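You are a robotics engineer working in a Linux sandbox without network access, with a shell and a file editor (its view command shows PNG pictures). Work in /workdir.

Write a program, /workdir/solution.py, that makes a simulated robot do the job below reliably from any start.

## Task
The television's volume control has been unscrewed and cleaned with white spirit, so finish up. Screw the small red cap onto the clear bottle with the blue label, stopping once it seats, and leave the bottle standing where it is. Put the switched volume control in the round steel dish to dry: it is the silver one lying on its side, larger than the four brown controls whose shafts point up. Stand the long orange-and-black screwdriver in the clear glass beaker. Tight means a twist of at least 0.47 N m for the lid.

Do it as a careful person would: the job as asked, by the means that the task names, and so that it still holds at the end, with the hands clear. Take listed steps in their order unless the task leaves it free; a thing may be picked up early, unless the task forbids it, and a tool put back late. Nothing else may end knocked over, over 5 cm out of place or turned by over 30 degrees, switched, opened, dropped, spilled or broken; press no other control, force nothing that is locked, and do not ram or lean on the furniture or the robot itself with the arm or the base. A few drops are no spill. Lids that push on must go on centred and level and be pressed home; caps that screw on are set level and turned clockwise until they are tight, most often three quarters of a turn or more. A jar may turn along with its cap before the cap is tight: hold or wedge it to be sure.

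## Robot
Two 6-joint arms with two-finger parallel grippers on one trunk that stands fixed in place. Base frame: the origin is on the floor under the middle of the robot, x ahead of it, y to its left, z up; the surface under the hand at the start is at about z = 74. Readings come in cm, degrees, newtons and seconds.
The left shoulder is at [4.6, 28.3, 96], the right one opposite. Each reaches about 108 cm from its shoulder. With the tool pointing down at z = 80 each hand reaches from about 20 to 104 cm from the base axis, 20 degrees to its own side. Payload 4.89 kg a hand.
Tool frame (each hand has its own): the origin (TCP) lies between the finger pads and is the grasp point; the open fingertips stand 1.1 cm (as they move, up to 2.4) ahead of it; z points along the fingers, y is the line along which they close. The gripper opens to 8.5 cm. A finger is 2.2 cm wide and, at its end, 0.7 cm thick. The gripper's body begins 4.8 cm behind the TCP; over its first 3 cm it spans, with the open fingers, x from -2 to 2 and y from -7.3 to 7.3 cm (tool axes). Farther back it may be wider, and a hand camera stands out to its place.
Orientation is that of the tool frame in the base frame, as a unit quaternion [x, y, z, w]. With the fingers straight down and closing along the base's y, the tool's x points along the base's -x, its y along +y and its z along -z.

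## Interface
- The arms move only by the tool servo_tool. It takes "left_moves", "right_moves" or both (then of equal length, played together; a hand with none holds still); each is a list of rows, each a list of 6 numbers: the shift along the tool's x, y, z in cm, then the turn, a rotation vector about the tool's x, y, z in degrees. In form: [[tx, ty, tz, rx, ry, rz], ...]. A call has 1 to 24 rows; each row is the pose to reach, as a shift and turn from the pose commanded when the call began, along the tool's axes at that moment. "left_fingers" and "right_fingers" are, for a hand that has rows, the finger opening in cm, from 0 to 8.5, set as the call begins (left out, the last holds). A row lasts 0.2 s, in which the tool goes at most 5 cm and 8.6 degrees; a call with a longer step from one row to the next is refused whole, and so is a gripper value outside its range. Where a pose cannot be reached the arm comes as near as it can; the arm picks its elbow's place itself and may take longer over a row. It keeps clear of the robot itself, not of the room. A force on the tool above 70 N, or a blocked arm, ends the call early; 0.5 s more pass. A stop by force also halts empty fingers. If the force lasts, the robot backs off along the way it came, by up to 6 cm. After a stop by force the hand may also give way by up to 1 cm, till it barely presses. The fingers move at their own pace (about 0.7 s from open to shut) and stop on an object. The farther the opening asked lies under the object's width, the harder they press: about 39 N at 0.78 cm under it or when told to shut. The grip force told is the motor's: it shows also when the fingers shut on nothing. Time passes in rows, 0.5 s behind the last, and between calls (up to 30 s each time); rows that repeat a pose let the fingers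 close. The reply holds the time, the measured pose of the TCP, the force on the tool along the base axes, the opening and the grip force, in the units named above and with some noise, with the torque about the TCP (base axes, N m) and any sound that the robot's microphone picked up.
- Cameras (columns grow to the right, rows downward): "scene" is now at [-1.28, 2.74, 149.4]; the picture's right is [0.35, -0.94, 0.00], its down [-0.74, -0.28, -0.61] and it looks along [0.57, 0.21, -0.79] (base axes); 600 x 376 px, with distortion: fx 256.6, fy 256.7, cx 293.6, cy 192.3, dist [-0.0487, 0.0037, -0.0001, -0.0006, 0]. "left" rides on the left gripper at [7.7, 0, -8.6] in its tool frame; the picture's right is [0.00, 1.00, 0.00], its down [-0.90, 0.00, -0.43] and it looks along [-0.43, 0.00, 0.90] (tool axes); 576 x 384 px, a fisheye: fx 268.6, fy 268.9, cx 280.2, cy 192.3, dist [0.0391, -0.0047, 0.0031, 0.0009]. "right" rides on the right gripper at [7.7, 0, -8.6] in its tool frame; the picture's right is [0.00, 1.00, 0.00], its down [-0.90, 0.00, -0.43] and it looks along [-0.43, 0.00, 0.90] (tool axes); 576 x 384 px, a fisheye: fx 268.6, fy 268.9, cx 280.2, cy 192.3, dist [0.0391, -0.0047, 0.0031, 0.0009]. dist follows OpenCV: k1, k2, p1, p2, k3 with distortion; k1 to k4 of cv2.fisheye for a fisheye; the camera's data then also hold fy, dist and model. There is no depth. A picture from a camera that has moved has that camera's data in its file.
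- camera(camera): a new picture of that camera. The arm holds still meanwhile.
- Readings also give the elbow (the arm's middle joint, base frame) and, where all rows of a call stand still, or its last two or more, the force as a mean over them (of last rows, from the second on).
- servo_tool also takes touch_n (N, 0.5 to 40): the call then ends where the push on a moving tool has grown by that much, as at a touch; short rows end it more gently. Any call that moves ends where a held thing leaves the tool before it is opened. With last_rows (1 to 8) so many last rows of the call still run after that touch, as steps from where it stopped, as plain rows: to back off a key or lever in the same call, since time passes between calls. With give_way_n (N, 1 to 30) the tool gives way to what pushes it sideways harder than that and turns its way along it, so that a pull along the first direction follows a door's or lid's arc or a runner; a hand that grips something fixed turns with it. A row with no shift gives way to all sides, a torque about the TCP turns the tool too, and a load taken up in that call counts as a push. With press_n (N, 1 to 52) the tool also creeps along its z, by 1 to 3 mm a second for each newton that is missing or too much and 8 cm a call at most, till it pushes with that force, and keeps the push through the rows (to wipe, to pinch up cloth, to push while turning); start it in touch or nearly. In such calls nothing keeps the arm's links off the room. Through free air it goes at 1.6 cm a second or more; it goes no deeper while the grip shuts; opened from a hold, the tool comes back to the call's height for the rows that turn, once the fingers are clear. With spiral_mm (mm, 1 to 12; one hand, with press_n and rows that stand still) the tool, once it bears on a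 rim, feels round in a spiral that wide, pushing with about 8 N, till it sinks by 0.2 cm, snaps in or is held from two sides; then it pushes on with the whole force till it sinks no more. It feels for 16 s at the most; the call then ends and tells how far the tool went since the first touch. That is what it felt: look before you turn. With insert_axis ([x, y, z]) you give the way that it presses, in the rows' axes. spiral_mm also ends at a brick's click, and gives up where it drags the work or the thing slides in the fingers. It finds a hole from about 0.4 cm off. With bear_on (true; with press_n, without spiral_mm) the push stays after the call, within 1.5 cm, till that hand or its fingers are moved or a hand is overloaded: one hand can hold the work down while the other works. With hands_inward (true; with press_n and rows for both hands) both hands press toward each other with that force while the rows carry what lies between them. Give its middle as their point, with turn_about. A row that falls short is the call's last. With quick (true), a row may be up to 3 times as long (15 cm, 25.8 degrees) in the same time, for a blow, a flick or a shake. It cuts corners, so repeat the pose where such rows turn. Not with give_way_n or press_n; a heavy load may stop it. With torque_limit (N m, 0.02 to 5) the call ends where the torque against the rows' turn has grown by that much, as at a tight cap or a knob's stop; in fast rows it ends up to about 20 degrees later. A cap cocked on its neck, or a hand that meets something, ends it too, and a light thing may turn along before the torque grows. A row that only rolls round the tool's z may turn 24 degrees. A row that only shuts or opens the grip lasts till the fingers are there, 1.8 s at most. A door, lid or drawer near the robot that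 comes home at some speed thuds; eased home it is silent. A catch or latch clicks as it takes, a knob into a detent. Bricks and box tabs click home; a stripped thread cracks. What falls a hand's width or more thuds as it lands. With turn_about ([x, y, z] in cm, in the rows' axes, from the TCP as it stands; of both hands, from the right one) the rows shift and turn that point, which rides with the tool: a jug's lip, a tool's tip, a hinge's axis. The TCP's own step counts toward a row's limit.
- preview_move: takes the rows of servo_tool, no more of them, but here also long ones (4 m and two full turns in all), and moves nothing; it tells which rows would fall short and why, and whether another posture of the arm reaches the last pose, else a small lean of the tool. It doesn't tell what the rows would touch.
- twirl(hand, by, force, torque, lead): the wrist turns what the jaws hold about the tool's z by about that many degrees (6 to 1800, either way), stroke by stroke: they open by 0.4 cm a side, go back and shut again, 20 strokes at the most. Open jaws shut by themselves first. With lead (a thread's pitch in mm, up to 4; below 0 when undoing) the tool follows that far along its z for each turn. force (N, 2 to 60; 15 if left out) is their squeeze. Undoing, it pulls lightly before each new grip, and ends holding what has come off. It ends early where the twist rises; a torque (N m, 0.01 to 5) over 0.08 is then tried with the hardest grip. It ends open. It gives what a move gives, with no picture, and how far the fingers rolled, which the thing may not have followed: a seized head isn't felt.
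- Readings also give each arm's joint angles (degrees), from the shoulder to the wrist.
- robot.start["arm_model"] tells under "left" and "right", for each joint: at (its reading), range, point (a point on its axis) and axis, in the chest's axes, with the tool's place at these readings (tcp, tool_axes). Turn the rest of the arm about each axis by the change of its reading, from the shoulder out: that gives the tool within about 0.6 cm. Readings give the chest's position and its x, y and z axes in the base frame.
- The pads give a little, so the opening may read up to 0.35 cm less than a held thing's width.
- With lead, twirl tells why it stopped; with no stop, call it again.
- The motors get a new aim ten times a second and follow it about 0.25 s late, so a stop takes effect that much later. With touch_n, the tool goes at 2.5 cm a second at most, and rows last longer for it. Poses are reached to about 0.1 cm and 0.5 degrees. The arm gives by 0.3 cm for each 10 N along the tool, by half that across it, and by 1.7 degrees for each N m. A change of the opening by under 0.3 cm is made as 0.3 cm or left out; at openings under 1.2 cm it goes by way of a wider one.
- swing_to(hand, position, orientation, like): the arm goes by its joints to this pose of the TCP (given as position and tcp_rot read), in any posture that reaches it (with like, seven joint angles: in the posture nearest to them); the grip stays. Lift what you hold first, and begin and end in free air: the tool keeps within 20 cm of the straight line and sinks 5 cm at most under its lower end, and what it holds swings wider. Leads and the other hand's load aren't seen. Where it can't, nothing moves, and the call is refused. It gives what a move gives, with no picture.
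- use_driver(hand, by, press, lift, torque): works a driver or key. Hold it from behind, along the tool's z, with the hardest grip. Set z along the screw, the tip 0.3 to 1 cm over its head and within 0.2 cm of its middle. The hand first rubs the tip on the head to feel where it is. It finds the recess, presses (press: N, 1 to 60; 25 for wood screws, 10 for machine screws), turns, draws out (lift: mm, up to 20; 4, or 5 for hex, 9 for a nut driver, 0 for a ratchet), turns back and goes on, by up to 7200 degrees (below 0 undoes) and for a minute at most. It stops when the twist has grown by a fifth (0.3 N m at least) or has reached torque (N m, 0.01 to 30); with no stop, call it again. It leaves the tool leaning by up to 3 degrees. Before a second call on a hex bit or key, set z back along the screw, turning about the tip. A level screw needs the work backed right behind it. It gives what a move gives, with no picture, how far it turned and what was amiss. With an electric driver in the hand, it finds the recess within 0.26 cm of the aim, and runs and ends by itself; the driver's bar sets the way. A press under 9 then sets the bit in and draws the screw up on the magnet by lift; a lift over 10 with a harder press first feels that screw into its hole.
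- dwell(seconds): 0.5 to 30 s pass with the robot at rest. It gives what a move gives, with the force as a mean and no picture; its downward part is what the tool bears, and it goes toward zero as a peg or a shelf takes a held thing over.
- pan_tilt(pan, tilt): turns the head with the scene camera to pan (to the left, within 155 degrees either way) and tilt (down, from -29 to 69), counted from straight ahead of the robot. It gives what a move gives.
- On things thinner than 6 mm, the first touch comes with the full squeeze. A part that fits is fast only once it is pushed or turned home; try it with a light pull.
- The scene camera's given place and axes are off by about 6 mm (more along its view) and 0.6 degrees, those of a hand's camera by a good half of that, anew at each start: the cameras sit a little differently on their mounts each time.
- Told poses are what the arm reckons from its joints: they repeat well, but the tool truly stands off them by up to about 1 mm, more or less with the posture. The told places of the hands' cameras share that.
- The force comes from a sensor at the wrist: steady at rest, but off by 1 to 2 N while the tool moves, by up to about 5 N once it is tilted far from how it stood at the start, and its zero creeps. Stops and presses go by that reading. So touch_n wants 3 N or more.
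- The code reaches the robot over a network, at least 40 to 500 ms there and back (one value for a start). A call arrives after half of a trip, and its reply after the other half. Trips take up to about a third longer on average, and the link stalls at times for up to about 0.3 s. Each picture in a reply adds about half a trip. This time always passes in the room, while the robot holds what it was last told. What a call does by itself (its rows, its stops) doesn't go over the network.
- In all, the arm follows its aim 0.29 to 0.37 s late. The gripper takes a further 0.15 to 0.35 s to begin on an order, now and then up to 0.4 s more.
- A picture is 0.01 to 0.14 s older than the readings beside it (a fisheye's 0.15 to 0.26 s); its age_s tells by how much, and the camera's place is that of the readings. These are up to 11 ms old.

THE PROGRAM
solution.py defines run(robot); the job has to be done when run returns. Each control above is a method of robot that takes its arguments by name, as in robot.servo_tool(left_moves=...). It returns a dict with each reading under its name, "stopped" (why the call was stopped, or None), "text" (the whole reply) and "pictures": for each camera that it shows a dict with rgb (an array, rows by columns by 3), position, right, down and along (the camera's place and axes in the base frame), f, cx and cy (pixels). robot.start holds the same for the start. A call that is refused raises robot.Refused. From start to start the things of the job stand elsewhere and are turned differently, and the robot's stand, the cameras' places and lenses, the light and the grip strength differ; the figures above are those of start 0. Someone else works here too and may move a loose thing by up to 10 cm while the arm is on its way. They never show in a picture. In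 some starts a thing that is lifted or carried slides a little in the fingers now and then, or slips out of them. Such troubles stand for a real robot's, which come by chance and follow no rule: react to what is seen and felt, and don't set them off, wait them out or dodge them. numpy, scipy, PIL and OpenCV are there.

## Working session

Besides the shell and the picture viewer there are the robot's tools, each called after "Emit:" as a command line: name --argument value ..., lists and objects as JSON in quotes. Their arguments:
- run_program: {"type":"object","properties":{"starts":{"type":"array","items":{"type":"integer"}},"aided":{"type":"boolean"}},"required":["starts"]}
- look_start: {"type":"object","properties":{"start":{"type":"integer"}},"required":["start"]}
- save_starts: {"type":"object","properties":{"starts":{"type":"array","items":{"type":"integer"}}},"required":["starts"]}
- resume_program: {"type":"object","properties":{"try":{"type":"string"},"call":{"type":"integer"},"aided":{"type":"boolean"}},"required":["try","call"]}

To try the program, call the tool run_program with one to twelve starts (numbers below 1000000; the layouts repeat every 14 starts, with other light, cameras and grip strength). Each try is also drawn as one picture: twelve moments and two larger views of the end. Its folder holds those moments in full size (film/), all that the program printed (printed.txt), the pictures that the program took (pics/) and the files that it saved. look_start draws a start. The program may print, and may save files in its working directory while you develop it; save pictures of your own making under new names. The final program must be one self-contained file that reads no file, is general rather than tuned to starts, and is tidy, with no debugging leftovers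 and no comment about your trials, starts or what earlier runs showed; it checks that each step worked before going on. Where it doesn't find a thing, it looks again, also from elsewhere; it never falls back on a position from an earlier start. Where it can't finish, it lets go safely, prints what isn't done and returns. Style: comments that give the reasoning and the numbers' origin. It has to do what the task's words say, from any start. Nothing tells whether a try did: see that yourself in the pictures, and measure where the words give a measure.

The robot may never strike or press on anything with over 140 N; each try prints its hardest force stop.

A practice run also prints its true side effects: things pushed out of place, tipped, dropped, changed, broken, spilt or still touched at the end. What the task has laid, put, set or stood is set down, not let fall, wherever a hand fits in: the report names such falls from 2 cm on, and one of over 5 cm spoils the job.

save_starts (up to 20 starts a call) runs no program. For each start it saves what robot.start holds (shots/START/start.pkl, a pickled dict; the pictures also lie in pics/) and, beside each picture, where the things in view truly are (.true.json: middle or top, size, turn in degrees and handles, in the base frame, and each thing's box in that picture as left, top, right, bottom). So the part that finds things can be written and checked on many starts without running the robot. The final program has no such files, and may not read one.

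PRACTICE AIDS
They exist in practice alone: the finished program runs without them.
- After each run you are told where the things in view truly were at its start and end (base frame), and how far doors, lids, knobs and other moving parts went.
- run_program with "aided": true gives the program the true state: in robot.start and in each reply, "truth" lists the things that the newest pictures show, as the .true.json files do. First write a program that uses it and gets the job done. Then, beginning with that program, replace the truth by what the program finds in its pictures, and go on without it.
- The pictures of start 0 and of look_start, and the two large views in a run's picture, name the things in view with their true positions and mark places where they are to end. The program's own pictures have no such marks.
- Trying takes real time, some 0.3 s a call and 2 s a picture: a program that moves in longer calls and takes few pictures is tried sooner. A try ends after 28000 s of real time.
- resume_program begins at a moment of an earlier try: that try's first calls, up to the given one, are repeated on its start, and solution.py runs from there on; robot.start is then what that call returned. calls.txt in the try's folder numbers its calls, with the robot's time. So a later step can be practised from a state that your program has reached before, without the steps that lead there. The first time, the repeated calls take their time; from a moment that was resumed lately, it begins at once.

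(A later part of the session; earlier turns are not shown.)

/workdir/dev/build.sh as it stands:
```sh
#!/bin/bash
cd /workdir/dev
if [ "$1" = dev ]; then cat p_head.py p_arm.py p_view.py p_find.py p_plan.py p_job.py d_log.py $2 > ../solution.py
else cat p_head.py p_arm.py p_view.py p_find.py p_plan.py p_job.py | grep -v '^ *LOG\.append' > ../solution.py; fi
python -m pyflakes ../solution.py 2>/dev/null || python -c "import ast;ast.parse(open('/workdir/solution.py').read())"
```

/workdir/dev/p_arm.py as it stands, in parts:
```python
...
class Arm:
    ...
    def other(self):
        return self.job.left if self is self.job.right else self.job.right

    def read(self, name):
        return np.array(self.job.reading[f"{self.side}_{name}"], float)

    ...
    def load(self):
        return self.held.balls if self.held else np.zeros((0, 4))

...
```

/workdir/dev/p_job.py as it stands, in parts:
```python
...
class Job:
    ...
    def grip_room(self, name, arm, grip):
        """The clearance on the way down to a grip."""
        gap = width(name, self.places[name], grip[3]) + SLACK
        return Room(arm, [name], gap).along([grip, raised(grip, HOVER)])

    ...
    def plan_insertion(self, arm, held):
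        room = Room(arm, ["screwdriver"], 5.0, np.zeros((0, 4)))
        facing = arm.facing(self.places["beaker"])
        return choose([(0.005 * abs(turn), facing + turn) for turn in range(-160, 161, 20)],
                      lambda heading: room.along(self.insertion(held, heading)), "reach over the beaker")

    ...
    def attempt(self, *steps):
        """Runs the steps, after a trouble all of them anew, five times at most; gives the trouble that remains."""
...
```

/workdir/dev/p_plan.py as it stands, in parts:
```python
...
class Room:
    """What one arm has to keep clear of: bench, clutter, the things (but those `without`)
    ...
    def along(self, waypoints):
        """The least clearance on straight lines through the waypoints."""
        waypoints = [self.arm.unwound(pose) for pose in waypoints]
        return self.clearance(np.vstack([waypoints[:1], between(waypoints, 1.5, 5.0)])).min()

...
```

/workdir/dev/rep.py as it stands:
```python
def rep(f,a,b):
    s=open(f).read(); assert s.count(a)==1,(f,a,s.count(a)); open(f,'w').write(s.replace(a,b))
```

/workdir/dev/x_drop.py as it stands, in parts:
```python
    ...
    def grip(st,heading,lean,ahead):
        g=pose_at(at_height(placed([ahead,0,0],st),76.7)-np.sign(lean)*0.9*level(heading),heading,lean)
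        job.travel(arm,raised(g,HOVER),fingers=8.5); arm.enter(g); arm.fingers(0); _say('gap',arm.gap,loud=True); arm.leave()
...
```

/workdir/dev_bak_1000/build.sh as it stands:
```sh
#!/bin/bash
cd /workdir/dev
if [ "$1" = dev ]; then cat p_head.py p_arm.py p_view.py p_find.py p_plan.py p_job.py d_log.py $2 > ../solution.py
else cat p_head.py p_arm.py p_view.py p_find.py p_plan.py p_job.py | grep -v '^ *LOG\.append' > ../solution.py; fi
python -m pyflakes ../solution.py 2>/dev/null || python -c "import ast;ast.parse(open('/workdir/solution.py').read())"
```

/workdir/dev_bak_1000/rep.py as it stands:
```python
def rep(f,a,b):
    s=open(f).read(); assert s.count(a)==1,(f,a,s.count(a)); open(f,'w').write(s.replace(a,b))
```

Emit:
run_program --starts '[50,51,52,53,54,55,44,46]' --aided true

```text
start 50: the program ran to its end; ended at 326 s after 178 calls; force stops 0; side effects: none; picture: runs/022_start50/film.png
truly, at the start (base frame, cm): white spirit bottle middle [81.2, -9.7, 86.1], turned -161.0 degrees; switched volume control middle [93.8, 3.0, 75.2], turned 155.0 degrees; steel parts dish middle [59.6, 23.6, 76.1], turned 107.0 degrees; cross screwdriver middle [63.5, -33.6, 75.5], turned 67.0 degrees; lab beaker middle [47.4, -32.9, 78.7], turned 19.0 degrees; lid middle [65.0, 5.0, 75.1], turned -90.0 degrees
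truly, at the end (base frame, cm): white spirit bottle middle [81.3, -9.8, 86.1], turned -160.0 degrees; switched volume control middle [59.6, 23.5, 76.6], turned 155.0 degrees; steel parts dish middle [59.6, 23.6, 76.1], turned 107.0 degrees; cross screwdriver middle [49.4, -33.4, 83.9], turned 154.0 degrees; lab beaker middle [47.4, -32.9, 78.7], turned 19.0 degrees; volume shaft middle [56.7, 24.2, 76.6], turned to -0.0 degrees (shut 0.0, open 300.0); lid middle [81.3, -9.8, 97.6], turned 32.0 degrees
truly, parts that move: soldering station switch turns from 0 (shut) to 24 (open) degrees: -0 at the start, -0 to -0 on the way, -0 at the end; meter range dial turns from 0 (shut) to 180 (open) degrees: 0 at the start, 0 to 0 on the way, 0 at the end; temperature dial turns from 0 (shut) to 270 (open) degrees: 0 at the start, 0 to 0 on the way, 0 at the end; nylon tuning sleeve turns from 0 (shut) to 300 (open) degrees: -0 at the start, -0 to -0 on the way, -0 at the end; black tuning shaft turns from 0 (shut) to 270 (open) degrees: -0 at the start, -0 to -0 on the way, -0 at the end; volume shaft turns from 0 (shut) to 300 (open) degrees: 0 at the start, 0 to 0 on the way, -0 at the end; 1M control shaft turns from 0 (shut) to 280 (open) degrees: 0 at the start, 0 to 0 on the way, 0 at the end; channel shaft turns from 0 (shut) to 330 (open) degrees: 0 at the start, 0 to 0 on the way, 0 at the end
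 325.6 end cpu 29 pics 22

start 51: the program ran to its end; ended at 465 s after 250 calls; force stops 0; side effects: none; picture: runs/022_start51/film.png
truly, at the start (base frame, cm): white spirit bottle middle [91.9, -1.7, 86.1], turned 126.0 degrees; switched volume control middle [80.4, 17.9, 75.2], turned -2.0 degrees; steel parts dish middle [55.8, 27.5, 76.1], turned -4.0 degrees; cross screwdriver middle [53.8, -2.3, 75.5], turned 121.0 degrees; lab beaker middle [58.4, -21.8, 78.7], turned -127.0 degrees
truly, at the end (base frame, cm): white spirit bottle middle [91.9, -1.9, 86.1], turned 121.0 degrees; switched volume control middle [56.0, 27.3, 76.6], turned -2.0 degrees; steel parts dish middle [55.8, 27.5, 76.1], turned -4.0 degrees; cross screwdriver middle [59.9, -21.7, 83.8], turned -178.0 degrees; lab beaker middle [58.4, -21.8, 78.7], turned -127.0 degrees; volume shaft middle [58.9, 27.8, 76.6], turned to 0.0 degrees (shut 0.0, open 300.0)
truly, parts that move: soldering station switch turns from 0 (shut) to 24 (open) degrees: -0 at the start, -0 to -0 on the way, -0 at the end; meter range dial turns from 0 (shut) to 180 (open) degrees: 0 at the start, 0 to 0 on the way, 0 at the end; temperature dial turns from 0 (shut) to 270 (open) degrees: 0 at the start, 0 to 0 on the way, 0 at the end; volume shaft turns from 0 (shut) to 300 (open) degrees: 0 at the start, 0 to 0 on the way, 0 at the end; black tuning shaft turns from 0 (shut) to 270 (open) degrees: -0 at the start, -0 to -0 on the way, -0 at the end; nylon tuning sleeve turns from 0 (shut) to 300 (open) degrees: -0 at the start, -0 to -0 on the way, -0 at the end; 50K control shaft turns from 0 (shut) to 280 (open) degrees: 0 at the start, 0 to 0 on the way, 0 at the end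; channel shaft turns from 0 (shut) to 330 (open) degrees: 0 at the start, 0 to 0 on the way, 0 at the end
Trouble: the cap slipped out of the fingers.
Trouble: the cap slipped out of the fingers.
 464.6 end cpu 57 pics 40

start 52: the program ran to its end; ended at 491 s after 209 calls; force stops 0; side effects: none; picture: runs/022_start52/film.png
truly, at the start (base frame, cm): white spirit bottle middle [79.8, -2.7, 86.1], turned 171.0 degrees; switched volume control middle [94.9, 3.7, 75.2], turned 78.0 degrees; steel parts dish middle [70.2, 33.6, 76.1], turned 179.0 degrees; cross screwdriver middle [61.1, -11.6, 75.5], turned 100.0 degrees; lab beaker middle [70.9, -44.0, 78.7], turned 37.0 degrees
truly, at the end (base frame, cm): white spirit bottle middle [79.9, -2.8, 86.1], turned 172.0 degrees; switched volume control middle [70.3, 33.7, 76.6], turned 79.0 degrees; steel parts dish middle [70.2, 33.6, 76.1], turned 179.0 degrees; cross screwdriver middle [72.8, -44.5, 83.9], turned 167.0 degrees; lab beaker middle [70.9, -44.0, 78.7], turned 37.0 degrees
truly, parts that move: meter range dial turns from 0 (shut) to 180 (open) degrees: 0 at the start, 0 to 0 on the way, 0 at the end; temperature dial turns from 0 (shut) to 270 (open) degrees: 0 at the start, 0 to 0 on the way, 0 at the end; black tuning shaft turns from 0 (shut) to 270 (open) degrees: -0 at the start, -0 to -0 on the way, -0 at the end; nylon tuning sleeve turns from 0 (shut) to 300 (open) degrees: -0 at the start, -0 to -0 on the way, -0 at the end; 50K control shaft turns from 0 (shut) to 280 (open) degrees: 0 at the start, 0 to 0 on the way, 0 at the end; 250K control shaft turns from 0 (shut) to 280 (open) degrees: 0 at the start, 0 to 0 on the way, 0 at the end; volume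 shaft turns from 0 (shut) to 300 (open) degrees: 0 at the start, 0 to 0 on the way, 0 at the end; 1M control shaft turns from 0 (shut) to 280 (open) degrees: 0 at the start, 0 to 0 on the way, 0 at the end
 490.5 end cpu 47 pics 28

start 53: the program ran to its end; ended at 338 s after 192 calls; force stops 0; side effects: none; picture: runs/022_start53/film.png
truly, at the start (base frame, cm): white spirit bottle middle [89.4, -9.1, 86.1], turned 90.0 degrees; switched volume control middle [86.3, 5.1, 75.2], turned -16.0 degrees; steel parts dish middle [70.3, 20.1, 76.1], turned 17.0 degrees; cross screwdriver middle [68.4, -34.1, 75.5], turned -177.0 degrees; lab beaker middle [66.4, -7.5, 78.7], turned -145.0 degrees
truly, at the end (base frame, cm): white spirit bottle middle [89.3, -9.3, 86.1], turned 89.0 degrees; switched volume control middle [70.5, 19.9, 76.6], turned -16.0 degrees; steel parts dish middle [70.3, 20.1, 76.1], turned 17.0 degrees; cross screwdriver middle [67.7, -6.9, 83.6], turned -161.0 degrees; lab beaker middle [66.4, -7.5, 78.7], turned -145.0 degrees
truly, parts that move: meter range dial turns from 0 (shut) to 180 (open) degrees: 0 at the start, 0 to 0 on the way, 0 at the end; temperature dial turns from 0 (shut) to 270 (open) degrees: 0 at the start, 0 to 0 on the way, 0 at the end; black tuning shaft turns from 0 (shut) to 270 (open) degrees: -0 at the start, -0 to -0 on the way, -0 at the end; nylon tuning sleeve turns from 0 (shut) to 300 (open) degrees: -0 at the start, -0 to -0 on the way, -0 at the end; volume shaft turns from 0 (shut) to 300 (open) degrees: 0 at the start, 0 to 0 on the way, 0 at the end; 50K control shaft turns from 0 (shut) to 280 (open) degrees: 0 at the start, 0 to 0 on the way, 0 at the end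; 250K control shaft turns from 0 (shut) to 280 (open) degrees: 0 at the start, 0 to 0 on the way, 0 at the end; 1M control shaft turns from 0 (shut) to 280 (open) degrees: 0 at the start, 0 to 0 on the way, 0 at the end
 338.1 end cpu 27 pics 22

start 54: the program ran to its end; ended at 433 s after 196 calls; force stops 0; side effects: none; picture: runs/022_start54/film.png
truly, at the start (base frame, cm): white spirit bottle middle [91.4, -8.4, 86.1], turned -58.0 degrees; switched volume control middle [84.7, 4.5, 75.2], turned -27.0 degrees; steel parts dish middle [59.1, 37.2, 76.1], turned -90.0 degrees; cross screwdriver middle [72.8, -3.4, 75.5], turned 0.0 degrees; lab beaker middle [56.9, -20.0, 78.7], turned -141.0 degrees
truly, at the end (base frame, cm): white spirit bottle middle [91.4, -8.4, 86.1], turned -59.0 degrees; switched volume control middle [59.3, 37.0, 76.6], turned -58.0 degrees; steel parts dish middle [59.1, 37.2, 76.1], turned -90.0 degrees; cross screwdriver middle [58.3, -19.7, 83.6], turned -171.0 degrees; lab beaker middle [56.9, -20.0, 78.7], turned -141.0 degrees; volume shaft middle [61.3, 34.8, 76.6], turned to 0.0 degrees (shut 0.0, open 300.0)
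truly, parts that move: soldering station switch turns from 0 (shut) to 24 (open) degrees: -0 at the start, -0 to -0 on the way, -0 at the end; volume shaft turns from 0 (shut) to 300 (open) degrees: 0 at the start, 0 to 0 on the way, 0 at the end; meter range dial turns from 0 (shut) to 180 (open) degrees: 0 at the start, 0 to 0 on the way, 0 at the end; temperature dial turns from 0 (shut) to 270 (open) degrees: 0 at the start, 0 to 0 on the way, 0 at the end; black tuning shaft turns from 0 (shut) to 270 (open) degrees: -0 at the start, -0 to -0 on the way, -0 at the end; nylon tuning sleeve turns from 0 (shut) to 300 (open) degrees: -0 at the start, -0 to -0 on the way, -0 at the end; 1M control shaft turns from 0 (shut) to 280 (open) degrees: 0 at the start, 0 to 0 on the way, 0 at the end; 50K control shaft turns from 0 (shut) to 280 (open) degrees: 0 at the start, 0 to 0 on the way, 0 at the end
 432.7 end cpu 38 pics 26

start 55: the program ran to its end; ended at 459 s after 224 calls; force stops 0; side effects: none; picture: runs/022_start55/film.png
truly, at the start (base frame, cm): white spirit bottle middle [88.5, -5.3, 86.1], turned -49.0 degrees; switched volume control middle [85.6, 8.1, 75.2], turned -126.0 degrees; steel parts dish middle [64.5, 20.4, 76.1], turned -31.0 degrees; cross screwdriver middle [60.4, -12.2, 75.5], turned 38.0 degrees; lab beaker middle [76.0, -4.0, 78.7], turned -8.0 degrees
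truly, at the end (base frame, cm): white spirit bottle middle [88.4, -5.5, 86.1], turned -50.0 degrees; switched volume control middle [64.5, 20.4, 76.6], turned -126.0 degrees; steel parts dish middle [64.5, 20.4, 76.1], turned -31.0 degrees; cross screwdriver middle [78.1, -3.6, 83.9], turned 176.0 degrees; lab beaker middle [76.0, -4.0, 78.7], turned -8.0 degrees; volume shaft middle [63.2, 17.7, 76.6], turned to 0.0 degrees (shut 0.0, open 300.0)
truly, parts that move: meter range dial turns from 0 (shut) to 180 (open) degrees: 0 at the start, 0 to 0 on the way, 0 at the end; temperature dial turns from 0 (shut) to 270 (open) degrees: 0 at the start, 0 to 0 on the way, 0 at the end; soldering station switch turns from 0 (shut) to 24 (open) degrees: -0 at the start, -0 to -0 on the way, -0 at the end; volume shaft turns from 0 (shut) to 300 (open) degrees: 0 at the start, 0 to 0 on the way, 0 at the end; black tuning shaft turns from 0 (shut) to 270 (open) degrees: -0 at the start, -0 to -0 on the way, -0 at the end; nylon tuning sleeve turns from 0 (shut) to 300 (open) degrees: -0 at the start, -0 to -0 on the way, -0 at the end; 1M control shaft turns from 0 (shut) to 280 (open) degrees: 0 at the start, 0 to 0 on the way, 0 at the end; 50K control shaft turns from 0 (shut) to 280 (open) degrees: 0 at the start, 0 to 0 on the way, 0 at the end
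Trouble: the screwdriver slipped out of the fingers.
 458.9 end cpu 40 pics 33

start 44: the program ran to its end; ended at 348 s after 180 calls; force stops 0; side effects: none; picture: runs/022_start44/film.png
truly, at the start (base frame, cm): white spirit bottle middle [88.9, -3.3, 86.1], turned -51.0 degrees; switched volume control middle [103.2, 8.8, 75.2], turned 82.0 degrees; steel parts dish middle [56.1, 38.5, 76.1], turned -86.0 degrees; cross screwdriver middle [57.0, 7.2, 75.5], turned 153.0 degrees; lab beaker middle [73.1, 1.7, 78.7], turned -162.0 degrees; lid middle [70.0, 10.0, 75.1], turned -90.0 degrees
truly, at the end (base frame, cm): white spirit bottle middle [88.9, -3.3, 86.1], turned -51.0 degrees; switched volume control middle [56.0, 38.6, 76.6], turned 87.0 degrees; steel parts dish middle [56.1, 38.5, 76.1], turned -85.0 degrees; cross screwdriver middle [74.3, 2.3, 83.6], turned -159.0 degrees; lab beaker middle [73.1, 1.7, 78.7], turned -162.0 degrees
truly, parts that move: soldering station switch turns from 0 (shut) to 24 (open) degrees: -0 at the start, -0 to -0 on the way, -0 at the end; meter range dial turns from 0 (shut) to 180 (open) degrees: 0 at the start, 0 to 0 on the way, 0 at the end; temperature dial turns from 0 (shut) to 270 (open) degrees: 0 at the start, 0 to 0 on the way, 0 at the end; nylon tuning sleeve turns from 0 (shut) to 300 (open) degrees: -0 at the start, -0 to -0 on the way, -0 at the end; channel shaft turns from 0 (shut) to 330 (open) degrees: 0 at the start, 0 to 0 on the way, 0 at the end; 500R control shaft turns from 0 (shut) to 280 (open) degrees: 0 at the start, 0 to 0 on the way, 0 at the end; 1M control shaft turns from 0 (shut) to 280 (open) degrees: 0 at the start, 0 to 0 on the way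, 0 at the end; volume shaft turns from 0 (shut) to 300 (open) degrees: 0 at the start, 0 to 0 on the way, -0 at the end
 348.1 end cpu 31 pics 22

start 46: the program ran to its end; ended at 372 s after 188 calls; force stops 0; side effects: none; picture: runs/022_start46/film.png
truly, at the start (base frame, cm): white spirit bottle middle [88.5, -15.8, 86.1], turned 179.0 degrees; switched volume control middle [98.4, 0.5, 75.2], turned -108.0 degrees; steel parts dish middle [59.6, 27.1, 76.1], turned 91.0 degrees; cross screwdriver middle [68.3, -18.2, 75.5], turned 177.0 degrees; lab beaker middle [63.9, -32.1, 78.7], turned -126.0 degrees
truly, at the end (base frame, cm): white spirit bottle middle [88.5, -15.7, 86.1], turned 180.0 degrees; switched volume control middle [59.8, 26.9, 76.6], turned -105.0 degrees; steel parts dish middle [59.6, 27.1, 76.1], turned 91.0 degrees; cross screwdriver middle [65.3, -32.3, 83.7], turned 176.0 degrees; lab beaker middle [63.9, -32.1, 78.7], turned -127.0 degrees
truly, parts that move: soldering station switch turns from 0 (shut) to 24 (open) degrees: -0 at the start, -0 to -0 on the way, -0 at the end; meter range dial turns from 0 (shut) to 180 (open) degrees: 0 at the start, 0 to 0 on the way, 0 at the end; temperature dial turns from 0 (shut) to 270 (open) degrees: 0 at the start, 0 to 0 on the way, 0 at the end; black tuning shaft turns from 0 (shut) to 270 (open) degrees: -0 at the start, -0 to -0 on the way, -0 at the end; nylon tuning sleeve turns from 0 (shut) to 300 (open) degrees: -0 at the start, -0 to -0 on the way, -0 at the end; 50K control shaft turns from 0 (shut) to 280 (open) degrees: 0 at the start, 0 to 0 on the way, 0 at the end; channel shaft turns from 0 (shut) to 330 (open) degrees: 0 at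 the start, 0 to 0 on the way, 0 at the end; 250K control shaft turns from 0 (shut) to 280 (open) degrees: 0 at the start, 0 to 0 on the way, 0 at the end
 371.7 end cpu 33 pics 24
```

```bash
cd /workdir
cat > dev/sm.sh <<'E'
#!/bin/bash
for d in /workdir/runs/$1_*; do echo "== $(basename $d)"; 
python - $d/log.txt <<'P'
import sys,re
L=open(sys.argv[1]).read()
g=lambda p:re.findall(p,L)
print(' twist',g(r"\('twist', ([-\d.]+)\)"),'turned',g(r"\((\d+), [-\d.]+, [\d.]+\)")[-1:], 'refit',g(r"\('refit', (\[[^\]]{1,4})"),'floor',g(r"\('floor', ([-\d.]+)"),'stands',g(r"\('stands', ([-\d.]+)"))
print(' room',[(a.split()[0][:2]+a.split()[-1][:4],b) for a,b in g(r"\('([a-z]+ [a-z ]+)', ([-\d.]+)\)") if float(b)<0.5][:8])
for l in L.split('\n'):
    if any(k in l for k in ('TROUBLE','TRUTH','heard','NONE','> set_right','rest ','Traceback','spiral')): print('  ',l[:150])
P
done
E
chmod +x dev/sm.sh; dev/sm.sh 022
```

```text
== 022_start44
 twist ['0.02', '0.03', '0.01', '0.65'] turned ['266'] refit ['[0.98', '[1.0', '[0.58'] floor ['0.09'] stands ['0.74']
 room [('grcont', '-1.59')]
    340.3 TRUTH moved screwdriver [72.6, 1.7, 84.5] [74.3, 2.3, 83.6]
== 022_start46
 twist ['0.04', '0.04', '0.01', '0.58'] turned ['263'] refit ['[1.0', '[1.0', '[0.69'] floor ['0.03'] stands ['0.87']
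 room [('grcont', '-1.88'), ('grscre', '-0.86')]
    314.6 TRUTH moved screwdriver [68.3, -18.2, 75.5] [74.1, -18.7, 75.5]
    319.4   find beaker NONE
    363.1 TRUTH moved screwdriver [63.7, -32.2, 84.5] [65.3, -32.3, 83.7]
== 022_start50
 twist ['0.02', '0.01', '0.05', '0.65'] turned ['262'] refit ['[1.0', '[1.0', '[0.49'] floor ['0.11'] stands ['0.8']
 room []
    318.1 TRUTH moved screwdriver [47.7, -32.5, 84.5] [49.4, -33.4, 83.9]
== 022_start51
 twist ['0.04', '0.03', '0.01', '0.7'] turned ['269'] refit ['[1.0', '[1.0', '[0.52'] floor ['0.17'] stands ['0.8']
 room [('grcap', '0.49')]
     78.9    right [69.66  4.78 97.85 26.72 30.15] F [-0.8  0.3 -1. ] gap 0.0 15.4 stopped in row 5 (right hand): the held thing left the tool; the comma
     78.9 TROUBLE the cap slipped out of the fingers
    149.1    right [ 73.12   2.97 102.28  27.89  29.95] F [-0.7  0.7 -0.8] gap 0.0 28.4 stopped in row 8 (right hand): the held thing left the tool; the 
    149.1 TROUBLE the cap slipped out of the fingers
    205.7   find beaker NONE
    416.4   find beaker NONE
    456.8 TRUTH moved screwdriver [58.3, -21.8, 84.5] [59.9, -21.7, 83.8]
== 022_start52
 twist ['-0.02', '0.02', '0.04', '0.59'] turned ['266'] refit ['[1.0', '[1.0', '[0.52'] floor ['0.12'] stands ['0.85']
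 room [('grcont', '0.09')]
    370.8   rest 0 [70.4 33.7 76.6 78.5  0. ] err [0.07 0.01 0.  ] -1 tilt 0
    416.1 TRUTH moved screwdriver [61.1, -11.6, 75.5] [62.0, -18.7, 75.5]
    416.1   find screwdriver NONE
    430.2   find beaker NONE
    481.6 TRUTH moved screwdriver [71.0, -44.1, 84.5] [72.8, -44.5, 83.9]
== 022_start53
 twist ['-0.02', '0.04', '0.01', '0.49', '0.6'] turned ['271'] refit ['[1.0', '[1.0', '[0.48'] floor ['0.07'] stands ['0.85']
 room [('grscre', '-0.64')]
     66.9   find beaker NONE
    253.7   find beaker NONE
    330.4 TRUTH moved screwdriver [66.3, -7.7, 84.5] [67.7, -6.9, 83.6]
== 022_start54
 twist ['0.03', '-0.01', '0.03', '0.58'] turned ['262'] refit ['[1.0', '[0.98', '[0.43'] floor ['-0.01'] stands ['0.61']
 room []
    297.4 TRUTH moved control [84.7, 4.5, 75.2] [80.5, 9.9, 75.2]
    309.8   rest 0 [ 80.4   9.9  75.2 301.7   0. ] err [-0.11  0.01  0.  ] -0 tilt 0
    423.9 TRUTH moved screwdriver [56.5, -20.2, 84.5] [58.3, -19.7, 83.6]
== 022_start55
 twist ['0.02', '0.02', '-0.01', '0.56'] turned ['263'] refit ['[1.0', '[0.98', '[0.57'] floor ['0.02'] stands ['0.81']
 room []
    327.7 TRUTH moved screwdriver [60.4, -12.2, 75.5] [62.9, -5.6, 75.5]
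    343.8 TROUBLE the screwdriver slipped out of the fingers
    450.6 TRUTH moved screwdriver [76.1, -3.5, 84.5] [78.1, -3.6, 83.9]
```

View /workdir/runs/022_start51/film.png

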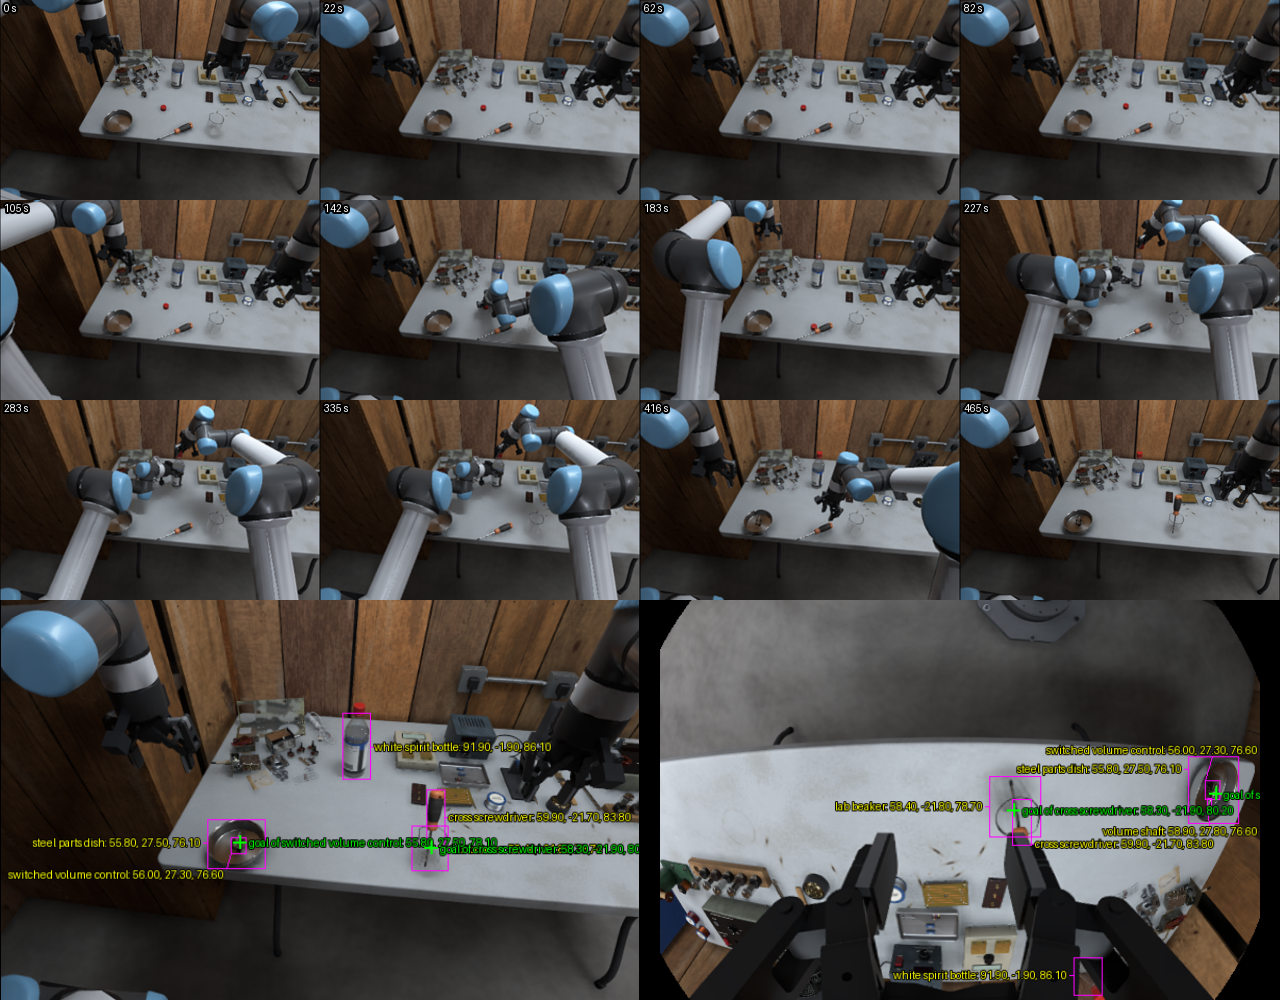

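```bash
cd /workdir; head -c 900 dev/x_turn.py; echo; for r in 014_start46 014_start44 014_start48; do echo $r; grep -n "TROUBLE" runs/$r/log.txt | head -2; done; awk '$0 ~ / (7[0-9]|8[0-9]|9[0-9])\.[0-9]/' runs/014_start46/calls.txt | cut -c1-110 | head -20; sed -n 165,175p runs/014_start44/calls.txt | cut -c1-110;  sed -n 160,172p runs/014_start48/calls.txt | cut -c1-110
```

```text
def _tt(n):
    t=_T.get(n); return (t['centre'],t['yaw'],t['tilt'],t['size'],t['foot_top_z']) if t else None
def _looks(job,arm,n,k=3):
    _TAG.append('look '+n)
    st=job.places[n]
    for h,lean in ((0,30),(0,0),(60,-30))[:k]:
        pose=raised(pinch(n,st,arm.facing(st)+h,lean),HOVER)
        try: job.travel(arm,pose,fingers=OPENING[n]); arm.picture()
        except Trouble: pass
    _TAG.pop(); _say('LOOK',n,np.round(st,1),_tt(n),loud=True)
def _grab(job,arm,n,quarter=0,lean=0):
    st=job.places[n].copy(); st[:2]=_T[n]['centre'][:2]; job.places[n]=st
    hs=[st[3]+90*quarter+180*i for i in (0,1)]; h=min(hs,key=lambda h:abs(wrap(h-arm.facing(st))))
    g=pinch(n,st,h,lean); job.travel(arm,raised(g,HOVER),fingers=OPENING[n]+1); arm.enter(g); job.grasp(arm,n); arm.leave()
def _run(robot):
    job=Job(robot); job.survey(); job.park(job.left)
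    arm=job.pick_up('control',job.plan_c
014_start46
31:  76.3 TROUBLE the cap slipped out of the fingers
80: 171.0 TROUBLE the bottle is not in the left hand
014_start44
73: 255.3 TROUBLE the control slipped out of the fingers
120: 359.9 TROUBLE the screwdriver slipped out of the fingers
014_start48
75: 244.0 TROUBLE the control slipped out of the fingers
35 71.9 s servo_tool
36 74.2 s servo_tool
37 76.3 s servo_tool
38 79.8 s servo_tool
39 82.1 s servo_tool
40 83.3 s dwell
41 83.6 s camera
42 86.0 s servo_tool
43 87.2 s dwell
44 87.5 s camera
45 90.6 s servo_tool
46 91.8 s dwell
47 92.1 s camera
48 94.7 s servo_tool
49 96.0 s dwell
50 96.2 s camera
51 99.6 s servo_tool
165 294.0 s camera
166 305.6 s servo_tool
167 309.1 s servo_tool
168 310.3 s dwell
169 310.5 s camera
170 312.6 s servo_tool
171 317.6 s servo_tool
172 319.8 s servo_tool
173 322.1 s servo_tool
174 326.2 s servo_tool
175 327.4 s dwell
160 269.4 s servo_tool
161 270.5 s dwell
162 270.6 s camera
163 272.8 s servo_tool
164 273.8 s dwell
165 273.9 s camera
166 276.6 s servo_tool
167 277.7 s dwell
168 277.8 s camera
169 280.9 s servo_tool
170 282.0 s dwell
171 282.1 s camera
172 293.1 s servo_tool
```

```bash
cd /workdir; grep -n " 259.1 s\| 248.8 s" runs/014_start44/calls.txt runs/014_start48/calls.txt; cat > dev/x_res.py <<'E'

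_MODE='MODE'
def _run(robot):
    if 'arm_model' not in robot.start:
        robot.start['arm_model']=pickle.load(open('/workdir/shots/0/start.pkl','rb'))['arm_model']
    job=Job(robot)
    if _MODE=='cap':
        print(job.attempt(job.let_go, job.survey, job.cap_bottle))
    else:
        job.wanted.remove('cap'); job.attempt(job.let_go, job.survey); job.handled=True
        print(job.attempt(job.let_go, job.survey, job.dry_control))
    job.attempt(job.let_go)
E
cd dev; sed "s/'MODE'/'cap'/" x_res.py > x_r.py; ./build.sh dev x_r.py; ls /workdir/shots | head -3
```

```text
runs/014_start44/calls.txt:140:140 259.1 s servo_tool
runs/014_start48/calls.txt:146:146 248.8 s servo_tool
0
1
10
```

Emit:
resume_program --try "014_start46" --call 38 --aided true

```text
start 46: the program ran to its end; ended at 542 s after 230 calls; force stops 0; side effects: none; picture: runs/023_start46/film.png
truly, at the start (base frame, cm): white spirit bottle middle [88.5, -15.8, 86.1], turned 179.0 degrees; switched volume control middle [98.4, 0.5, 75.2], turned -108.0 degrees; steel parts dish middle [59.6, 27.1, 76.1], turned 91.0 degrees; cross screwdriver middle [68.3, -18.2, 75.5], turned 177.0 degrees; lab beaker middle [63.9, -32.1, 78.7], turned -126.0 degrees
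truly, at the end (base frame, cm): white spirit bottle middle [88.5, -15.8, 86.1], turned 180.0 degrees; switched volume control middle [98.4, 0.5, 75.2], turned -108.0 degrees; steel parts dish middle [59.6, 27.1, 76.1], turned 91.0 degrees; cross screwdriver middle [68.3, -18.2, 75.5], turned 177.0 degrees; lab beaker middle [63.9, -32.1, 78.7], turned -126.0 degrees
truly, parts that move: meter range dial turns from 0 (shut) to 180 (open) degrees: 0 at the start, 0 to 0 on the way, 0 at the end; temperature dial turns from 0 (shut) to 270 (open) degrees: 0 at the start, 0 to 0 on the way, 0 at the end; soldering station switch turns from 0 (shut) to 24 (open) degrees: -0 at the start, -0 to -0 on the way, -0 at the end; nylon tuning sleeve turns from 0 (shut) to 300 (open) degrees: -0 at the start, -0 to -0 on the way, -0 at the end; black tuning shaft turns from 0 (shut) to 270 (open) degrees: -0 at the start, -0 to -0 on the way, -0 at the end; 50K control shaft turns from 0 (shut) to 280 (open) degrees: 0 at the start, 0 to 0 on the way, 0 at the end; channel shaft turns from 0 (shut) to 330 (open) degrees: 0 at the start, 0 to 0 on the way, 0 at the end; 250K control shaft turns from 0 (shut) to 280 (open) degrees: 0 at the start, 0 to 0 on the way, 0 at the end
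Trouble: the cap does not stay upright.
None
 541.8 end cpu 49 pics 26
```

```bash
cd /workdir; grep -v "pic[0-9]* \(right\|left\) \[ *[0-9.]* .*10[48]\." runs/023_start46/log.txt | cut -c1-170 | sed -n 12,110p
```

```text
 116.2   find cap [ 75.3   5.7  75.1   0.  -90. ] err [-0.17 -0.03  0.  ]
 116.2       0.59 0.79
 116.2   find screwdriver [ 73.9 -18.4  75.5 536.4  -4.3] err [-0.04  0.07  0.  ] -1 truepitch 0.0
 116.2       [0.38, 0.05, 0.44, 0.75]
 116.2 > single_out_control
 137.6   pic8 left [ 93.1   1.6  88.8 -16.8  35.1]
 137.6   control [ 98.1   0.4  75.2 253.1   0. ] err [-0.3  -0.06  0.  ] 1 bench 49.0 43.5
 137.6       [0.46, 0.14] [0.56, 0.08]
 144.9       ('turn the cap', 2.0)
 144.9 > pick_up cap
 149.7   pic9 left [75.2  5.5 86.9 -0.3 -0.3]
 149.7   find cap [ 75.6   5.6  75.1   0.  -90. ] err [ 0.07 -0.15  0.  ]
 149.7       ('grip the cap', -0.5) 0.96 0.84
 158.5    left [75.62  5.5  76.54  0.11  0.11] F [0.8 0.  1. ] gap 3.36 31.3  []
 161.0 > set_right
 172.3    left [ 62.99  -0.07  76.56 -25.88  -0.09] F [ 0.5 -0.3  1. ] gap 3.36 32.5 stopped in row 7 (left hand): the force on the tool changed by as much as was as []
 174.4    left [ 62.99  -0.07  76.56 -25.88  -0.09] F [0.4 0.  0.1] gap 5.08 0.0  []
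 180.3    left [ 63.79  -0.44  76.59 -25.65 -45.28] F [0.6 0.7 0.6] gap 3.4 31.2  []
 188.6    left [ 61.67   0.57  76.76 -25.44  44.8 ] F [ 0.8 -1.   1.1] gap 3.36 31.4 stopped in row 7 (left hand): the force on the tool changed by as much as was as []
 190.6    left [ 61.67   0.56  76.76 -25.44  44.8 ] F [ 0.6 -0.9  0.9] gap 5.08 0.1  []
 197.8    left [ 64.48  -0.67  76.7  -25.32 -45.11] F [0.2 1.2 0.5] gap 3.51 32.0  []
 206.0    left [ 62.17   0.47  76.81 -25.55  44.89] F [ 0.3 -0.4  0.6] gap 3.51 32.3 stopped in row 7 (left hand): the force on the tool changed by as much as was as []
 208.2    left [ 62.17   0.46  76.81 -25.55  44.89] F [ 0.3 -0.7  0.2] gap 5.19 0.1  []
 210.5       ('set the cap down', 1.77)
 210.5 > pick_up cap
 214.9 TRUTH moved cap [75.5, 5.7, 75.1] [63.0, 0.1, 75.1]
 214.9   pic10 left [63.  -0.  87.1  3.9  0.5]
 214.9   find cap [62.9 -0.  75.1  0.  90. ] err [-0.1  -0.11  0.  ]
 214.9       ('grip the cap', -0.51) 0.9 1.38
 223.7    left [62.93 -0.07 76.56  4.36 -0.13] F [0.2 0.2 0.5] gap 3.44 31.8  []
 226.0 > set_right
 237.6    left [ 62.96  -0.07  76.42 -25.41  -0.45] F [0.3 0.1 1. ] gap 3.44 32.0 stopped in row 8 (left hand): the force on the tool changed by as much as was as []
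 239.7    left [ 62.96  -0.07  76.42 -25.41  -0.45] F [0.3 0.2 0.2] gap 5.17 0.0  []
 241.9       ('set the cap down', 1.77)
 241.9 > pick_up cap
 246.2   pic11 left [63.   0.  87.1  4.8  0.2]
 246.2   find cap [62.9 -0.1 75.1  0.  90. ] err [-0.16 -0.14  0.  ]
 246.2       ('grip the cap', -0.81) 0.91 1.29
 254.9    left [62.92 -0.17 76.61  4.36 -0.45] F [ 0.   0.1 -0.2] gap 3.44 32.0  []
 257.2 > set_right
 268.8    left [ 63.    -0.05  76.59 -25.54  -0.72] F [-0.5  0.1  1.2] gap 3.44 31.8 stopped in row 7 (left hand): the force on the tool changed by as much as was as []
 271.0    left [ 63.    -0.06  76.59 -25.54  -0.72] F [-0.1 -0.2  0.9] gap 5.17 0.1  []
 273.3       ('set the cap down', 1.77)
 273.3 > pick_up cap
 277.2   pic12 left [63.  -0.  87.1  4.5 -0.1]
 277.2   find cap [63.  -0.1 75.1  0.  90. ] err [-0.12 -0.14  0.  ]
 277.2       ('grip the cap', -0.81) 0.91 1.28
 286.0    left [63.03 -0.15 76.52  4.47  0.35] F [-0.1 -0.4  0.3] gap 3.44 32.2  []
 288.4 > set_right
 299.3    left [ 63.07  -0.06  76.54 -25.54   0.11] F [-0.1  0.   1. ] gap 3.44 31.8 stopped in row 7 (left hand): the force on the tool changed by as much as was as []
 301.6    left [ 63.07  -0.06  76.54 -25.54   0.11] F [0.6 0.3 0.4] gap 5.12 0.0  []
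 303.8       ('set the cap down', 1.77)
 303.8 TROUBLE the cap does not stay upright
 303.8 > let_go
 307.1 > survey
 314.5   pic14 right [ 65.1 -50.1 107.9 -19.8  -0.4]
 330.6   pic17 left [ 53.   10.  103.9 -19.8 -22.2]
 342.7   pic20 left [ 91.1  14.  106.  -30.2  15.3]
 342.7   find bottle [ 88.4 -16.   98.3   0.   90. ] err [-0.1 -0.2 12.2]
 342.7       [0.25, 0.05]
 342.7   find dish [59.4 27.2 78.2  0.  90. ] err [-0.2  0.1  2.1]
 342.7       [0.78, 0.28]
 342.7   find beaker [ 63.8 -32.4  83.3   0.   90. ] err [-0.1 -0.3  4.6]
 342.7       [0.63, 0.27]
 342.7   find cap [62.9  0.  75.1  0.  90. ] err [-0.28  0.02  0.  ]
 342.7       0.72 1.63
 342.7   find screwdriver [ 73.6 -18.5  75.5 176.9  -4.3] err [-0.31 -0.    0.  ] -0 truepitch 0.0
 342.7       [0.35, 0.12, 0.8, 0.31]
 342.7   find control [ 97.9   0.3  75.2 251.7   0. ] err [-0.5 -0.2  0. ] -0
 342.7       [0.53, 0.04]
 357.9       ('turn the cap', 2.0)
 357.9 > pick_up cap
 362.8   pic21 right [62.6 -0.2 87.2 25.7 24.8]
 362.8   find cap [63.  -0.1 75.1  0.  90. ] err [-0.17 -0.06  0.  ]
 362.8       ('grip the cap', 2.5) 0.88 1.54
 371.4    right [62.8  -0.19 76.75 25.75 24.83] F [0.3 0.9 0.3] gap 3.44 31.1  []
 373.8 > hold_bottle
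 379.9   neck [ 88.4 -15.9  98.3   0.   90. ] err [-0.07 -0.08 12.2 ] [ 88.43 -15.88]
 379.9       0.68 0.35
 385.8   neck [ 88.4 -15.9  98.3   0.   90. ] err [-0.06 -0.07 12.2 ] [ 88.44 -15.87]
 385.8       ('hold the bottle', 2.5) 0.68 0.37
 392.7    left [ 87.99 -15.49  86.56 -44.95  65.1 ] F [ 0.  -1.4  1.6] gap 7.2 4.5  []
 392.7 > set_cap
 394.0   neck [ 88.5 -15.9  98.3   0.   90. ] err [-0.04 -0.05 12.2 ] [ 88.46 -15.85]
 394.0       0.76 0.38
 394.0   refit [ 88.4 -16.1 102.6  43.4  90. ] err [-0.03 -0.07 -0.05]
 394.0       ('refit', [1.0])
 399.1   pic25 right [ 88.1 -16.  101.8  43.9  25.1]
 399.1   neck [ 88.4 -15.9  98.3   0.   90. ] err [-0.05 -0.07 12.2 ] [ 88.45 -15.87]
 399.1       0.77 0.38
 399.1   refit [ 88.4 -15.8 100.2  43.9  89.6] err [-0.04 -0.07 -0.02]
 399.1       ('refit', [1.0])
 405.8    right [ 88.17 -16.13  99.49  43.42  25.33] F [0.5 1.  0.4] gap 3.44 31.4 stopped in row 12 (right hand): the force on the tool changed by as much as was  []
 405.8 > tighten
 407.8    left [ 87.99 -15.49  86.58 -45.04  65.07] F [-0.8 -0.1  1.9] gap 6.96 23.5  []
 425.5    right [ 88.12 -15.64  99.39 -26.32  25.17] F [0.2 1.6 0. ] gap 5.04 0.1  []
 442.5    right [ 88.18 -16.12  99.38  43.96  24.91] F [ 0.9  0.8 -0.3] gap 3.44 31.5  []
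 458.1    right [ 88.14 -15.67  99.31 -25.9   24.76] F [ 0.2  1.2 -0.2] gap 5.04 0.2  []
 475.6    right [ 88.2  -16.11  99.49  43.48  25.12] F [0.2 1.3 2.1] gap 3.4 31.7  []
```

```bash
cd /workdir; grep -h -B1 "> set_cap" runs/0{13,14,22}*/log.txt | grep gap | sed 's/.*F/F/' | cut -c1-50 | tr '\n' ';'; echo; grep -h -A1 "> tighten" runs/0{13,14,22}*/log.txt | grep gap | sed 's/.*gap/gap/' | cut -c1-16 | tr '\n' ';'; cd dev; python - <<'E'
from rep import rep
F='p_job.py'
rep(F,'''        """The clearance on the way down to a grip."""''','''        """The clearance on the way down to a grip, once the other arm is parked."""''')
rep(F,'Room(arm, [name], gap).along(','Room(arm, [name], gap, other_poses=arm.other.home).along(')
rep(F,'room = Room(arm, ["screwdriver"], 5.0, np.zeros((0, 4)))','room = Room(arm, ["screwdriver"], 5.0, np.zeros((0, 4)), arm.other.home)')
E
sed "s/'MODE'/'control'/" x_res.py > x_r.py; ./build.sh dev x_r.py
```

```text
F [ 2.6  4.  -2.7] gap 7.18 8.5  [];F [-1.6  0.1  0.1] gap 7.18 8.2  [];F [ 2.9 -0.8  5.2] gap 7.28 13.4  [];F [-2.9 -2.3 -0.6] gap 7.29 13.1  [];F [-0.5 -0.8  2.5] gap 7.2 5.6  [];F [-1.3 -2.1  3.2] gap 7.2 6.4  [];F [ 0.5 -1.5  2.8] gap 7.2 6.0  [];F [ 0.7 -1.   2.3] gap 7.2 5.3  [];F [-1.5 -0.3 -0.2] gap 7.2 5.2  [];F [-2.7  1.7  1.6] gap 7.28 14.2  [];F [ 1.7 -1.6  1.4] gap 7.29 12.7  [];F [ 3.1 -1.4  2.6] gap 7.28 13.2  [];F [-0.3 -2.3  1.9] gap 7.2 5.7  [];F [ 0.3 -0.8  0.5] gap 7.33 11.0  [];F [-4.3 -5.8  1.8] gap 7.2 11.6  [];F [-1.3  0.4  0.2] gap 7.28 11.8  [];F [-1.   1.2  1.5] gap 7.21 5.1  [];F [-2.1 -7.2 -1. ] gap 7.19 6.4  [];F [ 2.9 -2.5  1.8] gap 7.2 5.7  [];
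gap 6.95 29.7  [;gap 6.79 26.4  [;gap 7.1 30.5  [];gap 7.13 30.2  [;gap 6.89 29.6  [;gap 7.12 27.2  [;gap 6.97 30.8  [;gap 7.1 29.9  [];gap 6.96 23.9  [;gap 6.95 31.9  [;gap 7.05 28.0  [;gap 6.84 26.6  [;gap 6.96 23.0  [;gap 6.95 26.7  [;gap 6.84 35.0  [;
```

Emit:
resume_program --try "014_start48" --call 146 --aided true

```text
start 48: the program ran to its end; ended at 684 s after 189 calls; force stops 0; side effects: switch pot tipped; picture: runs/024_start48/film.png
truly, at the start (base frame, cm): white spirit bottle middle [80.7, -7.1, 86.1], turned -72.0 degrees; switched volume control middle [92.2, 1.1, 75.2], turned 3.0 degrees; steel parts dish middle [57.4, 30.4, 76.1], turned 74.0 degrees; cross screwdriver middle [57.8, -29.4, 75.5], turned 120.0 degrees; lab beaker middle [53.6, -5.6, 78.7], turned 129.0 degrees
truly, at the end (base frame, cm): white spirit bottle middle [80.7, -7.2, 86.1], turned -72.0 degrees; switched volume control middle [85.9, 1.2, 75.1], turned 168.0 degrees; steel parts dish middle [57.4, 30.4, 76.1], turned 74.0 degrees; cross screwdriver middle [57.8, -29.4, 75.5], turned 120.0 degrees; lab beaker middle [53.6, -5.6, 78.7], turned 129.0 degrees
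truly, parts that move: meter range dial turns from 0 (shut) to 180 (open) degrees: 0 at the start, 0 to 0 on the way, 0 at the end; temperature dial turns from 0 (shut) to 270 (open) degrees: 0 at the start, 0 to 0 on the way, 0 at the end; soldering station switch turns from 0 (shut) to 24 (open) degrees: -0 at the start, -0 to -0 on the way, -0 at the end; nylon tuning sleeve turns from 0 (shut) to 300 (open) degrees: -0 at the start, -0 to -0 on the way, -0 at the end; volume shaft turns from 0 (shut) to 300 (open) degrees: 0 at the start, 0 to 0 on the way, 0 at the end; black tuning shaft turns from 0 (shut) to 270 (open) degrees: -0 at the start, -0 to -0 on the way, -0 at the end; 1M control shaft turns from 0 (shut) to 280 (open) degrees: 0 at the start, 0 to 0 on the way, 0 at the end; 50K control shaft turns from 0 (shut) to 280 (open) degrees: 0 at the start, 0 to 0 on the way, 0 at the end
Trouble: the control is not where it was.
Trouble: the control is not where it was.
Trouble: the control is not where it was.
Trouble: the control is not where it was.
Trouble: the control is not where it was.
the control is not where it was
 683.7 end cpu 155 pics 58
```

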